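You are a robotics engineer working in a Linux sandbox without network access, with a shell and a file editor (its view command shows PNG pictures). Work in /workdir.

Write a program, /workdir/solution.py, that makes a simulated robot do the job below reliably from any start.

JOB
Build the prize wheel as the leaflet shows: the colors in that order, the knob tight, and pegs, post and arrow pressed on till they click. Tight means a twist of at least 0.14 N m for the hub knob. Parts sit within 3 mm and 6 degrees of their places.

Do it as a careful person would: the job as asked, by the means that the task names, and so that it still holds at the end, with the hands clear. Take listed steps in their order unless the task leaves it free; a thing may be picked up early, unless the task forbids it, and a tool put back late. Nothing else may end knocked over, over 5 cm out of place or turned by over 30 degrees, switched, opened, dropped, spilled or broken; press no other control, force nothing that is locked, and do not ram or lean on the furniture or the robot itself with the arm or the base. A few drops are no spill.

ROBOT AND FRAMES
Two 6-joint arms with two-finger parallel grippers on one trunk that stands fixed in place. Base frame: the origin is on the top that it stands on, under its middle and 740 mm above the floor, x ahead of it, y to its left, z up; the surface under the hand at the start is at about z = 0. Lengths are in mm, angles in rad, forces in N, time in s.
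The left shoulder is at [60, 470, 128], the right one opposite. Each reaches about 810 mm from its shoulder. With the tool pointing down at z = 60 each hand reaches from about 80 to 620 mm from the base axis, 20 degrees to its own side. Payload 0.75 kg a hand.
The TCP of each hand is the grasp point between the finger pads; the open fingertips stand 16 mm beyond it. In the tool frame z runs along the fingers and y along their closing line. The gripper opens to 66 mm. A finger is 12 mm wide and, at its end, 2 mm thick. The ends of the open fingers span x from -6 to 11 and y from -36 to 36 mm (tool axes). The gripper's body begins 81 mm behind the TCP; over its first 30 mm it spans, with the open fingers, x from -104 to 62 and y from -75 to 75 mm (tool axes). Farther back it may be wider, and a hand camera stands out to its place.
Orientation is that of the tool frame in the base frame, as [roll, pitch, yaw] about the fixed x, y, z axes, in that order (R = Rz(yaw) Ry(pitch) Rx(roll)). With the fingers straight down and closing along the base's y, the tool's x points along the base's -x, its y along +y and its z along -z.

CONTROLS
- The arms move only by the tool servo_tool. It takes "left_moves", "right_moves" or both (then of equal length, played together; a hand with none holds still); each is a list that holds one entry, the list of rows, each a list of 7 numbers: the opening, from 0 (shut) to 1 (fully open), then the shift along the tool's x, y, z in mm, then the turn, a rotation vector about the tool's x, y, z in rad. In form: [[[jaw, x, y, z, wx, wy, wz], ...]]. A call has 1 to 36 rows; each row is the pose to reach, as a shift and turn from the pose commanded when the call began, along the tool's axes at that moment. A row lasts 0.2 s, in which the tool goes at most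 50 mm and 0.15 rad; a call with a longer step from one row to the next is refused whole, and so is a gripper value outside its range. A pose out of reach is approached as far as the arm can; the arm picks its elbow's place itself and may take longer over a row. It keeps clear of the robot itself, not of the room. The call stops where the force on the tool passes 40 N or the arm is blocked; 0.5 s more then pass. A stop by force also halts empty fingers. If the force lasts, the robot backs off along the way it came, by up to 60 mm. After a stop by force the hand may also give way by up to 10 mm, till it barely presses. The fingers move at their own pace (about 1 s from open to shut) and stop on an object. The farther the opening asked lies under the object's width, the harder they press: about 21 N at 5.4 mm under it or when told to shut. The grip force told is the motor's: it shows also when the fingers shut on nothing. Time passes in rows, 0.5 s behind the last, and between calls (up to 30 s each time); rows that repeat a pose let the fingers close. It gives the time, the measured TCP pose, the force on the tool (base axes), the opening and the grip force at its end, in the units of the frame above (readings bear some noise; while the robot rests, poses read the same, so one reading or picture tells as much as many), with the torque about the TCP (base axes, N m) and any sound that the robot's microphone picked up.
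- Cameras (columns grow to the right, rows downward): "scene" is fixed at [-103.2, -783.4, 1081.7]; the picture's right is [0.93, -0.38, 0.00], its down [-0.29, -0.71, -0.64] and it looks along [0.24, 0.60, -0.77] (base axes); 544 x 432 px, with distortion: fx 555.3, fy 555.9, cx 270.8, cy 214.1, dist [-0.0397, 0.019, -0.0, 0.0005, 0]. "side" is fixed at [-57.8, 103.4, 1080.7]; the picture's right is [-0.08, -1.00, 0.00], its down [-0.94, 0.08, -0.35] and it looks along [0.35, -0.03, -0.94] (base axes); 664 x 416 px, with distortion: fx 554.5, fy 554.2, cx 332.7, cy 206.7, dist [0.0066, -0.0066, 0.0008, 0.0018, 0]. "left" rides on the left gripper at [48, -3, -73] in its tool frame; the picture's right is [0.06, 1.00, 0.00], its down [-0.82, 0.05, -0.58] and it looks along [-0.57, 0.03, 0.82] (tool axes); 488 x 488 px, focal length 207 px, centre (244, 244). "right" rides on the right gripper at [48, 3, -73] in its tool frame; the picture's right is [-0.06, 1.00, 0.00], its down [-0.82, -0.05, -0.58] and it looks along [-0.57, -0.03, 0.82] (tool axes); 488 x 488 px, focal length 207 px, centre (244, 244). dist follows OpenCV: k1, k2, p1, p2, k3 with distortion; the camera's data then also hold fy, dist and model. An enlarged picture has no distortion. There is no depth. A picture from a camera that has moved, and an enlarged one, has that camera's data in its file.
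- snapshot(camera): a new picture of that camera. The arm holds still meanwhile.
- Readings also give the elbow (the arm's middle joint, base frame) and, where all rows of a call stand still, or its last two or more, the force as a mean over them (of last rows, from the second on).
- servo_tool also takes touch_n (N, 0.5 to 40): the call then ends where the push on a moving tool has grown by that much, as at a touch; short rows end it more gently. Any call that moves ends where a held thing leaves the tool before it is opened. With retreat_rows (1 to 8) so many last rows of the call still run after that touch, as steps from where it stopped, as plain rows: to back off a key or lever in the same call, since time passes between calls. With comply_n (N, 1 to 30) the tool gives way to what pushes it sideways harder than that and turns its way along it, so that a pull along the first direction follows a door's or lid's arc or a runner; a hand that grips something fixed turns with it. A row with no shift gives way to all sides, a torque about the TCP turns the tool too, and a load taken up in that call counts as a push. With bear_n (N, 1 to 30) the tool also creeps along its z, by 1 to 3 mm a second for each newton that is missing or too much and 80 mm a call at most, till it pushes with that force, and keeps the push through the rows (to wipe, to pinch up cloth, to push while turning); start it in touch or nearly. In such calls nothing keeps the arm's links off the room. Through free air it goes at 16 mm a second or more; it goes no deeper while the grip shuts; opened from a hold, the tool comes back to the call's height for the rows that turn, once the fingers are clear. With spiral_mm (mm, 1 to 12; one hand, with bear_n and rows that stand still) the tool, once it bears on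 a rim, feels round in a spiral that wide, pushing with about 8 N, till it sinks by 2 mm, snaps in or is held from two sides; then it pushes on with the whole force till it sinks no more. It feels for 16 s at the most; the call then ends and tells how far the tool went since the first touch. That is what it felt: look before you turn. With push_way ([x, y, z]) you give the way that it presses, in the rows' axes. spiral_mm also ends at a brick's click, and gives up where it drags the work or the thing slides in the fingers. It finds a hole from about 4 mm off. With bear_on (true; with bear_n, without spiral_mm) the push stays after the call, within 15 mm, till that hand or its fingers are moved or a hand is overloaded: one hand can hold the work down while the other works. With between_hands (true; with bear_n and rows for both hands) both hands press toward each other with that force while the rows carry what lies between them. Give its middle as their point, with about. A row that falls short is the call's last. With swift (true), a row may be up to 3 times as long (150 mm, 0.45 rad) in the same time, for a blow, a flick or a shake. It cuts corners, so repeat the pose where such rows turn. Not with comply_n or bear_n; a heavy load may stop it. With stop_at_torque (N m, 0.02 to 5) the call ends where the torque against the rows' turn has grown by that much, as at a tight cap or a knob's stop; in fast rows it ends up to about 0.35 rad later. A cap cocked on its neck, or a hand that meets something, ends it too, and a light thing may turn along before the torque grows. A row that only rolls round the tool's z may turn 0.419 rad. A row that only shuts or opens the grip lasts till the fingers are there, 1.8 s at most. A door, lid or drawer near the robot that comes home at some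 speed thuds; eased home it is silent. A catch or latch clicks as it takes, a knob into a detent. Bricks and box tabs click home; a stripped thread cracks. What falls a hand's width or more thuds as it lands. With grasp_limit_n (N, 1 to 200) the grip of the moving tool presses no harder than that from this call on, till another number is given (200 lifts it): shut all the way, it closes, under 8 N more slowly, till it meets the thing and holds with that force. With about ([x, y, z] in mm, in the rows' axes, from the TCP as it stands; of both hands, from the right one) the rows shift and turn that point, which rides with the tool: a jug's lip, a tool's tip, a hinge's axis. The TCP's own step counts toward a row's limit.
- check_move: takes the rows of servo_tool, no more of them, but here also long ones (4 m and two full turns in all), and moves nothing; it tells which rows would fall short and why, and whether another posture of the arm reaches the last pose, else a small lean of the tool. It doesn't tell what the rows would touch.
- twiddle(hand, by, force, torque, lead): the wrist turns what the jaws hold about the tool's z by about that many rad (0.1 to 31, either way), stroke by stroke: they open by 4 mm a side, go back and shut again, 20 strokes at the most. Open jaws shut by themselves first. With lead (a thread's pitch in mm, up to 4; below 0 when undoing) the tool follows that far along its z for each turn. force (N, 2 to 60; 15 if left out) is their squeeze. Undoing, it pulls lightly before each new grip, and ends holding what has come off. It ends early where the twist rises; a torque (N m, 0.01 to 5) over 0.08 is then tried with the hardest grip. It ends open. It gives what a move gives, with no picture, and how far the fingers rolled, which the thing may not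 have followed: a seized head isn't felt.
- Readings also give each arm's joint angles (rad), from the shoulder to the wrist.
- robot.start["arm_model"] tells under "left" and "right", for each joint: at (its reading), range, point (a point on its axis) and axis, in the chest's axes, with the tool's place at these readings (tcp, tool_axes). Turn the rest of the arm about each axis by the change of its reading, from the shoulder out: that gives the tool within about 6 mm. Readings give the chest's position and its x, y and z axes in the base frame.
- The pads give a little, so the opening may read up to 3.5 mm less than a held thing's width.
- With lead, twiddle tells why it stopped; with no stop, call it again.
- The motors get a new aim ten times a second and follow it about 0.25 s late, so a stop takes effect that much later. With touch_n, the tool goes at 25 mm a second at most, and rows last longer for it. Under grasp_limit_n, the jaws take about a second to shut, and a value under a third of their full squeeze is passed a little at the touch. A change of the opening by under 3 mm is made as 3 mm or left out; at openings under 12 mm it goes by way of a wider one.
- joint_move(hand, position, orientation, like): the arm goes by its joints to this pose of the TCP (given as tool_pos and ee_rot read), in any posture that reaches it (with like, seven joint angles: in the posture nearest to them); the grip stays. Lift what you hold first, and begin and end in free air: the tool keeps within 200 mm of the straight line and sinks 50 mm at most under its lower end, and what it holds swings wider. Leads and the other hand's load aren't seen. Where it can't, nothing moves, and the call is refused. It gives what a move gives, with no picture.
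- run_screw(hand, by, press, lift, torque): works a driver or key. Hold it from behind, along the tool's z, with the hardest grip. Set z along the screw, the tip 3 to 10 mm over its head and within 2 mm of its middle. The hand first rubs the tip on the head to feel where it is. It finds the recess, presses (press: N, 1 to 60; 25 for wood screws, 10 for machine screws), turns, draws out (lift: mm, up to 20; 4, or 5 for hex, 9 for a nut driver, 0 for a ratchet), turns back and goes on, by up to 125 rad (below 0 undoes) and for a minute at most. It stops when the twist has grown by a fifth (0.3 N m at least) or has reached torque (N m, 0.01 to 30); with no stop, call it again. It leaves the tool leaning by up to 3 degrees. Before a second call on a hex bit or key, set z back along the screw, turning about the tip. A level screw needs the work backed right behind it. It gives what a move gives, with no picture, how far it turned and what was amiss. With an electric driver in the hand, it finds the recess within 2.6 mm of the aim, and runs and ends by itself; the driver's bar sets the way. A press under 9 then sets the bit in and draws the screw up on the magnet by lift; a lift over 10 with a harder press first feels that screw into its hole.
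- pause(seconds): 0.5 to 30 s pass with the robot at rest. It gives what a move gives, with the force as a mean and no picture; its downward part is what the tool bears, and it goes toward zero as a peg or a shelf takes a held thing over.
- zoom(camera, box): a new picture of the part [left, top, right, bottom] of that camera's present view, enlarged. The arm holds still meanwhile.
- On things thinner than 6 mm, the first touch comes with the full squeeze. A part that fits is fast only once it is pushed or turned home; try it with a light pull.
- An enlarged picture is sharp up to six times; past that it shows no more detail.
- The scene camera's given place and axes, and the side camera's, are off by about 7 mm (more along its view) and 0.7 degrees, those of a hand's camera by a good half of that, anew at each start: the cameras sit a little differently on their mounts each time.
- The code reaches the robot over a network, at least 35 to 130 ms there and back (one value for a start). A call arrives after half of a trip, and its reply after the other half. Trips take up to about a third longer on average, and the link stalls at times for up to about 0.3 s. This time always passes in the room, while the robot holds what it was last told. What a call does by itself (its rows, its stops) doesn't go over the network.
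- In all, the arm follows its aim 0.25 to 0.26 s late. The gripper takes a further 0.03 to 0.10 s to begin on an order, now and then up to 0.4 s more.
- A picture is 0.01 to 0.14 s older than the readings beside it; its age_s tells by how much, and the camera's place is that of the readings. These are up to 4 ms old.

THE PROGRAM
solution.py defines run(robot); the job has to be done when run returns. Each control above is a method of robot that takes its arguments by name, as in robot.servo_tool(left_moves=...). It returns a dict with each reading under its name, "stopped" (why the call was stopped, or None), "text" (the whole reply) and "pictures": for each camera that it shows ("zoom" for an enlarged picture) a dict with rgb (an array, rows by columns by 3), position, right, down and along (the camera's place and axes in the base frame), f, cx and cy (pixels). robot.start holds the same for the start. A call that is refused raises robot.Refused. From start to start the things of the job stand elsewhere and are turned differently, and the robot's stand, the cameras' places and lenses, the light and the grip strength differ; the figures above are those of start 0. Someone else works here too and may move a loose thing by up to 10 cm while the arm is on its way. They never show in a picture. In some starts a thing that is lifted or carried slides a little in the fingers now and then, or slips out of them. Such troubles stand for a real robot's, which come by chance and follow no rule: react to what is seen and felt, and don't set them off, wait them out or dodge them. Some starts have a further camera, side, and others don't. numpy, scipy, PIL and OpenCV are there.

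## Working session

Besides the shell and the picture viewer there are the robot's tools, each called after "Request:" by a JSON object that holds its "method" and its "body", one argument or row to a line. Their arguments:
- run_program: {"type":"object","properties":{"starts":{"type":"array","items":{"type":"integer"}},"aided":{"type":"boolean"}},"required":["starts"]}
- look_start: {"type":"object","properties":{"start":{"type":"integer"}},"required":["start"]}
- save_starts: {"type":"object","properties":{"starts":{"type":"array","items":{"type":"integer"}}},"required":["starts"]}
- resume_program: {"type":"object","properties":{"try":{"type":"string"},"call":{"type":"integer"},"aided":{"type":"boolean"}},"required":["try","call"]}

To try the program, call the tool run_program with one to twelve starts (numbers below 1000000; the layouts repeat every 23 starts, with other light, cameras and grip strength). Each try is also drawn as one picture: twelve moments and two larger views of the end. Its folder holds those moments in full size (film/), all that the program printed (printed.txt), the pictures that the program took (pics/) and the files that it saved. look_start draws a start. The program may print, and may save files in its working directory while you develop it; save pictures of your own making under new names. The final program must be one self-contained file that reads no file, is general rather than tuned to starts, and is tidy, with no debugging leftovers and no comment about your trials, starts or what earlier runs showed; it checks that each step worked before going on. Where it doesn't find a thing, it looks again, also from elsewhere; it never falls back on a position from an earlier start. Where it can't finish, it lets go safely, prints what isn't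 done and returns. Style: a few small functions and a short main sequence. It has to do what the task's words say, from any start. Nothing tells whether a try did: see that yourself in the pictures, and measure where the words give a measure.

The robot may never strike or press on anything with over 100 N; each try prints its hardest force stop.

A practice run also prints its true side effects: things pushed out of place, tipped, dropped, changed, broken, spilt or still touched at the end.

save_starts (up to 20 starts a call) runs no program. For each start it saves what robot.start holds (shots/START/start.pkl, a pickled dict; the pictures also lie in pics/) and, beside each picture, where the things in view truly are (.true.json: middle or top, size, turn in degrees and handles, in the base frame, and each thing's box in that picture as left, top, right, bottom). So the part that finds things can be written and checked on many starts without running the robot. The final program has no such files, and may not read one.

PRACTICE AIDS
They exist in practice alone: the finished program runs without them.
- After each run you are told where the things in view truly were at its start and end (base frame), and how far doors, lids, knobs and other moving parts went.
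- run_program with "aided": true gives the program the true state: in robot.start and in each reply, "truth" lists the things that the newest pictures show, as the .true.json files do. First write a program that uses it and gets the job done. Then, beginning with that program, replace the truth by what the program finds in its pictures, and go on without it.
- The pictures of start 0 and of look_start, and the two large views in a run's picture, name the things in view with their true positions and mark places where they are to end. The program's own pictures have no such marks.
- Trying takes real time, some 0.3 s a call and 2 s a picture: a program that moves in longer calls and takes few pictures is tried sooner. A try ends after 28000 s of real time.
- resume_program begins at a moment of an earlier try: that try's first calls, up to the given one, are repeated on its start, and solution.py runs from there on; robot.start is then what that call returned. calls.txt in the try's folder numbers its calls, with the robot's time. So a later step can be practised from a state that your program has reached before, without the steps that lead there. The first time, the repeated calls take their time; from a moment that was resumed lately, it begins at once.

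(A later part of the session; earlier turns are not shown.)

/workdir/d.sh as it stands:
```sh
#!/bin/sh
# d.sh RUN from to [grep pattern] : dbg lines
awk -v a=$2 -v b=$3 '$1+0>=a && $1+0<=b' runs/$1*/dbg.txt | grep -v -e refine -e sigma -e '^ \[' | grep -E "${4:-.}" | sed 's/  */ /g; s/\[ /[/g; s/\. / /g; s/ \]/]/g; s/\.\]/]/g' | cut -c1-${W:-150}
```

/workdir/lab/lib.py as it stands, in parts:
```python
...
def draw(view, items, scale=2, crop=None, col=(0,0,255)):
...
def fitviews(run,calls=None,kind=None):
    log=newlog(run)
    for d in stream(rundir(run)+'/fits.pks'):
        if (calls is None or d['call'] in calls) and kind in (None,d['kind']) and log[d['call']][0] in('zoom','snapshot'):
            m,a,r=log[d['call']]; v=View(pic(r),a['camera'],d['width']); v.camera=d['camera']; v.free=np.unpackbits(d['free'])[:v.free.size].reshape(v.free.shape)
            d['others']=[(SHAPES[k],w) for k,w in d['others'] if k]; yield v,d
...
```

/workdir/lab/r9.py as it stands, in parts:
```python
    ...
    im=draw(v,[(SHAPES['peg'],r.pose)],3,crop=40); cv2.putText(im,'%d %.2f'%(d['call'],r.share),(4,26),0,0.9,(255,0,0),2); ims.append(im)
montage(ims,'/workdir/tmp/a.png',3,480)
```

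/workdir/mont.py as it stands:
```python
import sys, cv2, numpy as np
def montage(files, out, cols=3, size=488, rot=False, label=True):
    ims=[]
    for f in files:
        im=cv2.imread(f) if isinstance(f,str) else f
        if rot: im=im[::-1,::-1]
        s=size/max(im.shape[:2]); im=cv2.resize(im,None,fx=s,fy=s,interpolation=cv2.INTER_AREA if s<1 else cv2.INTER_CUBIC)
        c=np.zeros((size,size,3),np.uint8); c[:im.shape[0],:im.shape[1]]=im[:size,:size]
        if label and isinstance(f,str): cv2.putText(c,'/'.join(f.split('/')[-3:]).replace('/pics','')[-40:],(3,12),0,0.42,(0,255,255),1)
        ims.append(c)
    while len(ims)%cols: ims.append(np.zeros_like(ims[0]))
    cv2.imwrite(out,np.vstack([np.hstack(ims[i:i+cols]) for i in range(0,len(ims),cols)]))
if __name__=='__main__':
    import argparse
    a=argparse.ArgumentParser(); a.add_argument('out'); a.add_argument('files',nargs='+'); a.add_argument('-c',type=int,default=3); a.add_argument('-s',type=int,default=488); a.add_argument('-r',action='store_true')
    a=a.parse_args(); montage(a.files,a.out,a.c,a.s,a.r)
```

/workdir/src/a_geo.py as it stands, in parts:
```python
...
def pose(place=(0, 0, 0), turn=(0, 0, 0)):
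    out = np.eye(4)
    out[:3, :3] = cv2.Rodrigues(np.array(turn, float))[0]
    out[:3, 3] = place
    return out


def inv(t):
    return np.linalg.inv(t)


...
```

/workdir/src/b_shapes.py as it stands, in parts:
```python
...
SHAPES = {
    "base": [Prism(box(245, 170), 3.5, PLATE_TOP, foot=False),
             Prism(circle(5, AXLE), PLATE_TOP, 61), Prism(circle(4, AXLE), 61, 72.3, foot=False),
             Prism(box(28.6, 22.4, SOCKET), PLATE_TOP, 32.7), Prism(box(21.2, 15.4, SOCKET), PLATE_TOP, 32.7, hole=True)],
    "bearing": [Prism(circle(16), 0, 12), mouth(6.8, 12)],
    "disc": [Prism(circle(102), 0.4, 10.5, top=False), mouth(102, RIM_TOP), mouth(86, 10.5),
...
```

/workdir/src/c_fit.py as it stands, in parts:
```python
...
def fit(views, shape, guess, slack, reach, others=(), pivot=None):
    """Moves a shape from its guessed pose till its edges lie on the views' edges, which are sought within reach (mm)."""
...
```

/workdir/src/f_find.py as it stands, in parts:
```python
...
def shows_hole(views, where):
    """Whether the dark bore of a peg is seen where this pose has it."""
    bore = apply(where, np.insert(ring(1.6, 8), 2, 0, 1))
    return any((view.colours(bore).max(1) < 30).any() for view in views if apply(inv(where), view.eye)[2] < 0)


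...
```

```bash
cd /workdir && cat src/c_fit.py; cat lab/lib.py; W=220 ./d.sh 043_start74 945 975
```

```text
# ---------------------------------------------------------------- pictures, and fitting shapes to their edges

class View:
    """A hand camera's picture, with the camera's pose and the mask of the hand's own fingers."""

    def __init__(self, picture, arm):
        self.rgb = picture["rgb"]
        self.smooth = cv2.GaussianBlur(np.sqrt(self.rgb.astype(np.float32) + 8) * 20, (0, 0), 0.7)
        self.focal, self.centre = picture["f"], np.array([picture["cx"], picture["cy"]])
        self.arm, self.width, self.q = arm.name, arm.width, arm.q
        self.free, self.base = np.ones(self.rgb.shape[:2], np.uint8), None
        self.place(arm.model)

    @property
    def eye(self):
        return self.camera[:3, 3]

    def pixel(self, points):
        local = apply(inv(self.camera), points)
        return local[..., :2] / np.maximum(local[..., 2:], 1e-3) * self.focal + self.centre

    def on_level(self, pixels, height):
        """The points at this height that the pixels show."""
        rays = np.insert((np.asarray(pixels, float) - self.centre) / self.focal, 2, 1, -1) @ self.camera[:3, :3].T
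        return self.eye + rays * ((height - self.eye[2]) / np.minimum(rays[..., 2:], -1e-3))

    def sees(self, points):
        return self.sample(self.free, self.pixel(points)[None], cv2.BORDER_CONSTANT)[0] > 0

    def sample(self, image, pixels, border=cv2.BORDER_REPLICATE):
        grid = np.clip(pixels - 0.5, -1e4, 1e4).astype(np.float32)
        return cv2.remap(image, grid[..., 0], grid[..., 1], cv2.INTER_LINEAR, borderMode=border)

    def cover(self, mask, points, margin):
        """Takes a convex thing out of a mask, with a margin in pixels."""
        points = points[apply(inv(self.camera), points)[:, 2] > 2]
        if len(points) > 2:
            hull = cv2.convexHull(np.clip(self.pixel(points), -2e4, 2e4).astype(np.int32))
            cv2.fillConvexPoly(mask, hull, 0)
            cv2.polylines(mask, [hull], True, 0, 2 * margin)

    def place(self, model, margin=2):
        """Sets the camera's pose by an arm's model and masks the fingers."""
        tool = model.tool(self.q)
        self.camera = tool @ model.mount
        self.free[:] = 1
        for piece in finger_pieces(self.width):
            self.cover(self.free, apply(tool, piece), int(margin * self.focal / 207 + 0.5))

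    def colours(self, points):
        """The colours at those of the points that are in view."""
        return self.sample(self.rgb, self.pixel(points)[None])[0][self.sees(points)]

    def edges_near(self, pixels, normals, reach):
        """The offsets along the normals, and the strengths, of the three strongest edges within reach."""
        steps = np.arange(-reach - 1.5, reach + 1.6, 0.5)
        line = pixels[:, None] + normals[:, None] * steps[:, None]
        along = normals[:, None, ::-1] * [1, -1]
        profile = sum(self.sample(self.smooth, line + along * k) for k in (-2.4, -1.2, 0, 1.2, 2.4)) / 5
        slope = norm(profile[:, 2:] - profile[:, :-2])
        peaks = np.where((slope[:, 1:-1] >= slope[:, :-2]) & (slope[:, 1:-1] > slope[:, 2:]), slope[:, 1:-1], 0)
        best, rows = np.argsort(-peaks, 1)[:, :3], np.arange(len(pixels))[:, None]
        before, top, after = (slope[rows, best + k] for k in range(3))
        return steps[best + 2] + 0.25 * (before - after) / np.minimum(before - 2 * top + after, -1e-6), peaks[rows, best]


def visible_edges(view, shape, where, others=()):
    """Points on the edges of a shape that the view shows, and their directions, in the shape's frame."""
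    eye = apply(inv(where), view.eye)
    step = max(0.7, 5 * norm(eye) / view.focal)
    points, ways = (np.concatenate(a) for a in zip(*(prism.edges(eye, step) for prism in shape)))
    seen = view.sees(apply(where, points))
    for solid, place in [(shape, where), *others]:
        back = inv(place)
        for prism in solid:
            if prism.hides and seen.any():
                seen[seen] = ~prism.blocks(apply(back, view.eye), apply(back @ where, points[seen]))
    return points[seen], ways[seen]


class Fit:
    """A fitted pose, the information on it, and the number and share of edge points that support it."""

    def __init__(self, where, info, count, total):
        self.pose, self.info, self.count, self.total, self.share = where, info, count, total, count / max(total, 1)

    def merit(self):
        return self.count - 2 * (self.total - self.count)

    def tempered(self, expected, prior, worth):
        """The pose, counted as worth so many edge points, weighed against an expected one; None if the two clash."""
        info, step = self.info * worth / max(self.count, 1), gap(expected, self.pose)
        kept = np.linalg.solve(info + prior, info @ step)
        return nudge(expected, kept) if kept @ prior @ step < 20 else None


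def belief(guess, slack, pivot):
    """The information on a guessed pose that may be off by slack: standard deviations of a nudge, or of a step in a pivot's frame."""
    lever = np.eye(6)
    if pivot is not None:
        lever[:3, 3:] = np.cross(np.eye(3), pivot[:3, 3] - guess[:3, 3]).T
        lever = np.kron(np.eye(2), pivot[:3, :3].T) @ lever
    return lever.T @ np.diag(1 / np.square(slack)) @ lever


def fit(views, shape, guess, slack, reach, others=(), pivot=None):
    """Moves a shape from its guessed pose till its edges lie on the views' edges, which are sought within reach (mm)."""
    where, prior = guess, belief(guess, slack, pivot)
    info, count, total = np.zeros((6, 6)), 0, 0
    for shrink in (1, 0.6, 0.35, 0.2, 0.1, 0):
        found = []
        for view in views:
            points, ways = visible_edges(view, shape, where, others)
            if len(points):
                scale = view.focal / np.median(norm(apply(where, points) - view.eye))
                width = max(2.0, max(shrink * reach, 0.7) * scale)
                pixels = view.pixel(apply(where, points))
                normals = (view.pixel(apply(where, points + ways * 0.1)) - pixels)[:, ::-1] * [1, -1]
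                normals /= norm(normals)[:, None] + 1e-9
                found.append((view, points, pixels, normals, width, *view.edges_near(pixels, normals, width)))
        for _ in range(4):
            info, pull, count, total = np.zeros((6, 6)), np.zeros(6), 0, 0
            for view, points, pixels, normals, width, offsets, strengths in found:
                world = apply(where, points)
                local = apply(inv(view.camera), world)
                misses = offsets - ((view.pixel(world) - pixels) * normals).sum(1)[:, None]
                weights = np.clip(strengths / 6 - 0.3, 0, 1) * np.sqrt(strengths / (strengths[:, :1] + 1e-6))
                weights = weights / (1 + (misses / max(0.7, width / 3)) ** 2) ** 2
                pick = np.arange(len(points)), weights.argmax(1)
                slope = np.c_[normals, -(normals * local[:, :2]).sum(1) / local[:, 2]] * view.focal / local[:, 2:]
                slope = slope @ view.camera[:3, :3].T
                jacobian = np.c_[slope, np.cross(world - where[:3, 3], slope)]
                weight = weights[pick] / max(0.7, width / 3) ** 2
                info += jacobian.T @ (jacobian * weight[:, None])
                pull += jacobian.T @ (weight * misses[pick])
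                count += ((abs(misses) < 0.6 * width) & (strengths > 3)).any(1).sum()
                total += len(points)
            where = nudge(where, np.linalg.solve(info + prior, pull + prior @ gap(where, guess)))
    return Fit(where, info, count, total)


def best_spin(views, solids, others, period):
    """The turn of the first solid about its z, with the other solids riding on it, that lays their edges best on the views'."""
    angles, hub = np.arange(-period / 2, period / 2, 0.004), solids[0][1]
    turns, scores = np.array([hub @ flat(0, 0, angle) @ inv(hub) for angle in angles]), np.zeros(len(angles))
    for view, solid in itertools.product(views, solids):
        points, ways = visible_edges(view, *solid, [other for other in solids + others if other is not solid])
        if len(points):
            pixels, ahead = (view.pixel(np.array([apply(where, p) for where in turns @ solid[1]])) for p in (points, points + ways))
            across = (ahead - pixels)[..., ::-1] * [1, -1]
            across *= np.maximum(0.4, 1 / (norm(across)[..., None] + 1e-9))
            slopes = norm(view.sample(view.smooth, pixels + across) - view.sample(view.smooth, pixels - across))
            scores += (slopes / (slopes + 12)).sum(1)
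    return turns[ndimage.gaussian_filter1d(scores, 1).argmax()]


def fit_part(views, kind, guess, slack, reach, others=(), pivot=None, riders=()):
    """Fits a part. A nearly round one is fitted by its round edges, spun into place with the riders on it, then fitted whole."""
    def carried(where):
        return [(solid, where @ place) for solid, place in riders]

    shape = SHAPES[kind]
    if kind in ROUND_PARTS:
        outline, period = ROUND_PARTS[kind]
        guess, reach = fit(views, outline, guess, slack, reach, [*others, *carried(guess)], pivot).pose, 1.2
        guess = best_spin(views, [(shape, guess), *carried(guess)], list(others), period) @ guess
    return fit(views, shape, guess, slack, reach, [*others, *carried(guess)], pivot)
"""offline helpers: loads src as one namespace"""
import sys, glob, pickle, os
sys.path.insert(0,'/workdir')
for _f in sorted(glob.glob('/workdir/src/*.py')):
    exec(compile(open(_f).read(),_f,'exec'),globals())
from mont import montage
_V=View
class View(_V):
    def __init__(s,picture,arm,width=None):
        if width is None: return _V.__init__(s,picture,arm)
        import types
        axes=np.array([picture["right"],picture["down"],picture["along"]]).T; cam=pose(picture["position"],Rotation.from_matrix(axes).as_rotvec())
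        _V.__init__(s,picture,types.SimpleNamespace(name=arm,width=width,q=backward(arm,cam@inv(CAMERA[arm])),model=Model(arm))); s.camera=cam; s.free[:]=1
np.set_printoptions(precision=3, suppress=True, linewidth=200)
def draw(view, items, scale=2, crop=None, col=(0,0,255)):
    im=cv2.resize(np.ascontiguousarray(view.rgb[...,::-1]),None,fx=scale,fy=scale,interpolation=cv2.INTER_CUBIC)
    P=[]
    for shape,where,*o in items:
        p,_=visible_edges(view,shape,where,*o)
        if not len(p): continue
        px=view.pixel(apply(where,p))*scale; P.append(px)
        for u in px: cv2.circle(im,tuple(np.int32((u-0.5)*16)),14,col,-1,cv2.LINE_AA,4)
    if crop and P:
        P=np.concatenate(P); c=(P.min(0)+P.max(0))/2; h=(P.max(0)-P.min(0)).max()/2+crop
        im=cv2.getRectSubPix(im,(int(2*h),int(2*h)),tuple(c))
    return im
def runlog(run):
    return pickle.load(open(glob.glob('/workdir/runs/%s*/log.pkl'%run)[0],'rb'))
def views_of(log):
    out=[]; last=log[0][2]
    for k,(m,a,r) in enumerate(log):
        if m in('snapshot','zoom'):
            n=a['camera']; v=View(r['pictures']['zoom' if m=='zoom' else n],n,last[n+'_gripper_width']); v.call=k; v.zoom=m=='zoom'; v.truth=r.get('truth')
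            out.append(v)
        elif 'left_tool_pos' in r: last=r
    return out
def bgr(v): return np.ascontiguousarray(v.rgb[...,::-1])
def dbg(*a): print('   ',*a)
def stream(path):
    with open(path,'rb') as f:
        while True:
            try: yield pickle.load(f)
            except EOFError: return
def rundir(run): return sorted(glob.glob('/workdir/runs/%s*'%run))[0]
def newlog(run): return {c:(m,a,r) for c,m,a,r in stream(rundir(run)+'/log.pks')}
def pic(r): return r['pictures'].get('zoom') or list(r['pictures'].values())[0]
def fitviews(run,calls=None,kind=None):
    log=newlog(run)
    for d in stream(rundir(run)+'/fits.pks'):
        if (calls is None or d['call'] in calls) and kind in (None,d['kind']) and log[d['call']][0] in('zoom','snapshot'):
            m,a,r=log[d['call']]; v=View(pic(r),a['camera'],d['width']); v.camera=d['camera']; v.free=np.unpackbits(d['free'])[:v.free.size].reshape(v.free.shape)
            d['others']=[(SHAPES[k],w) for k,w in d['others'] if k]; yield v,d
def ck(run,call=None):
    fs=sorted(glob.glob(rundir(run)+'/ck_*.pkl'),key=lambda f:int(f.split('_')[-1][:-4]))
    return pickle.load(open(fs[0] if call is None else rundir(run)+'/ck_%d.pkl'%call,'rb'))
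def models_of(run):
    M={}
    for a in ck(run)['arms']: M[a['name']]=Model(a['name']); M[a['name']].errors=a['errors']; M[a['name']].longer=a.get('longer',1.5)
    return M
def qread(n,r): return backward(n,pose(r[n+'_tool_pos'],Rotation.from_euler('xyz',r[n+'_ee_rot']).as_rotvec()))
def offline(run,call):
    st=ck(run,call); b=Bench.__new__(Bench); b.colours,b.leaflet,b.views=st['colours'],(leaflet_steps(424),st['leaflet']),[]
    b.things=[Thing(t['kind'],t['place']) for t in st['things']]; b.arms=[]
    for t,d in zip(b.things,st['things']): vars(t).update(d); t.parent=None if d['parent'] is None else b.things[d['parent']]; t.seat=t.seat and (b.things[t.seat[0]],t.seat[1])
    for d in st['arms']:
        a=Arm.__new__(Arm); vars(a).update(d); a.model=Model(a.name); a.model.errors=d['errors']; a.model.longer=d.get('longer',1.5); a.held=None if d['held'] is None else b.things[d['held']]; b.arms.append(a)
    return b
 945 hold peg 42 1.0 [0.13 -0.15 -0.38 -0 -0.01 -0.01] 11.9 
 949 CHECKPOINT peg cpu 268
 949 plan peg left 5 1.5 
 952 examine peg 118 0.84 [-11.05 -19.24 -0.29 -0 -0 3.12]
 952 plan peg left 5 1.5 
 955 examine peg 140 1.0 [11.28 19.31 -0.04 -0 -0 -3.13]
 955 plan peg left 5 1.5 
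 958 examine peg 133 0.95 [-10.69 -19.18 -0.04 -0 -0 -3.14]
 958 plan peg left 5 1.5 
 961 examine peg 140 1.0 [10.76 19.06 0.01 0 0 3.14]
 961 plan peg left 5 1.5 
 964 examine peg 132 0.94 [-11.16 -19.08 0.05 0 0 3.14]
 964 plan peg left 5 1.5 
 967 examine peg 140 1.0 [11.15 19.17 -0.04 0 0 -3.13]
 967 TROUBLE no hand gets at the peg
 967 CHECKPOINT trouble cpu 271
```

```bash
cd /workdir/lab && cat > r10.py <<'E'
from lib import *
ims=[]
seen=set()
for v,d in fitviews('043_start74',[952,955,958,961,964,967],'peg'):
    g=d['guess']
    out=[]
    for s in (0,1,-1,2,-2):
        r=fit([v],SHAPES['peg'],g@pose(Z*s),d['slack'],d['reach'],d['others'])
        out.append('%d/%d %.2f h%d dz%.1f'%(r.count,r.total,r.share,shows_hole([v],r.pose),(inv(g)@r.pose)[2,3]))
    print(d['call'],g[:3,3],g[:2,2],' | '.join(out))
    r=fit([v],SHAPES['peg'],g,d['slack'],d['reach'],d['others'])
    if len(ims)<6:
        im=draw(v,[(SHAPES['peg'],r.pose)],3,crop=40); cv2.putText(im,'%d %.2f'%(d['call'],r.share),(4,26),0,0.9,(255,0,0),2); ims.append(im)
montage(ims,'/workdir/tmp/a.png',3,480)
E
python3 r10.py
```

```text
952 [335.5   309.526   6.5  ] [-0.5   -0.866] 66/93 0.71 h0 dz0.1 | 93/93 1.00 h0 dz2.3 | 66/93 0.71 h0 dz0.1 | 93/93 1.00 h0 dz2.3 | 66/93 0.71 h0 dz0.1
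952 [324.5   290.474   6.5  ] [0.5   0.866] 118/140 0.84 h0 dz-0.2 | 120/140 0.86 h0 dz-0.2 | 116/140 0.83 h0 dz-0.2 | 115/140 0.82 h0 dz-0.2 | 114/141 0.81 h0 dz-2.2
955 [324.452 290.288   6.5  ] [0.517 0.856] 68/91 0.75 h0 dz0.4 | 68/91 0.75 h0 dz0.4 | 68/91 0.75 h0 dz0.4 | 87/93 0.94 h0 dz2.4 | 68/91 0.75 h0 dz0.4
955 [335.837 309.113   6.5  ] [-0.517 -0.856] 140/140 1.00 h0 dz-0.4 | 140/140 1.00 h0 dz-0.4 | 140/140 1.00 h0 dz-0.4 | 140/140 1.00 h0 dz-0.4 | 128/140 0.91 h0 dz-2.5
958 [335.729 309.584   6.5  ] [-0.51 -0.86] 77/91 0.85 h0 dz-0.1 | 93/93 1.00 h0 dz2.0 | 77/91 0.85 h0 dz-0.1 | 93/93 1.00 h0 dz2.0 | 76/91 0.84 h0 dz-0.1
958 [324.507 290.661   6.5  ] [0.51 0.86] 133/140 0.95 h0 dz0.1 | 133/140 0.95 h0 dz0.1 | 94/140 0.67 h0 dz-2.1 | 133/140 0.95 h0 dz0.1 | 94/140 0.67 h0 dz-2.1
961 [325.048 290.418   6.5  ] [0.506 0.862] 69/93 0.74 h0 dz-0.1 | 87/93 0.94 h0 dz1.8 | 69/93 0.74 h0 dz-0.1 | 86/93 0.92 h0 dz1.8 | 69/93 0.74 h0 dz-0.1
961 [336.188 309.389   6.5  ] [-0.506 -0.862] 140/140 1.00 h0 dz0.1 | 140/140 1.00 h0 dz0.1 | 134/141 0.95 h0 dz-1.7 | 140/140 1.00 h0 dz0.1 | 134/141 0.95 h0 dz-1.7
964 [335.803 309.467   6.5  ] [-0.508 -0.862] 83/93 0.89 h0 dz1.1 | 93/93 1.00 h0 dz2.1 | 75/93 0.81 h0 dz0.0 | 93/93 1.00 h0 dz2.1 | 75/93 0.81 h0 dz0.0
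964 [324.637 290.511   6.5  ] [0.508 0.862] 132/141 0.94 h0 dz-0.1 | 132/141 0.94 h0 dz-0.1 | 116/141 0.82 h0 dz-0.9 | 133/141 0.94 h0 dz-0.1 | 91/141 0.65 h0 dz-2.2
967 [324.648 290.399   6.5  ] [0.509 0.861] 70/93 0.75 h0 dz0.2 | 70/93 0.75 h0 dz0.2 | 69/93 0.74 h0 dz0.2 | 87/93 0.94 h0 dz2.1 | 69/93 0.74 h0 dz0.2
967 [335.855 309.331   6.5  ] [-0.509 -0.861] 140/140 1.00 h0 dz-0.2 | 140/140 1.00 h0 dz-0.2 | 140/140 1.00 h0 dz-0.2 | 140/140 1.00 h0 dz-0.2 | 131/141 0.93 h0 dz-2.0
```

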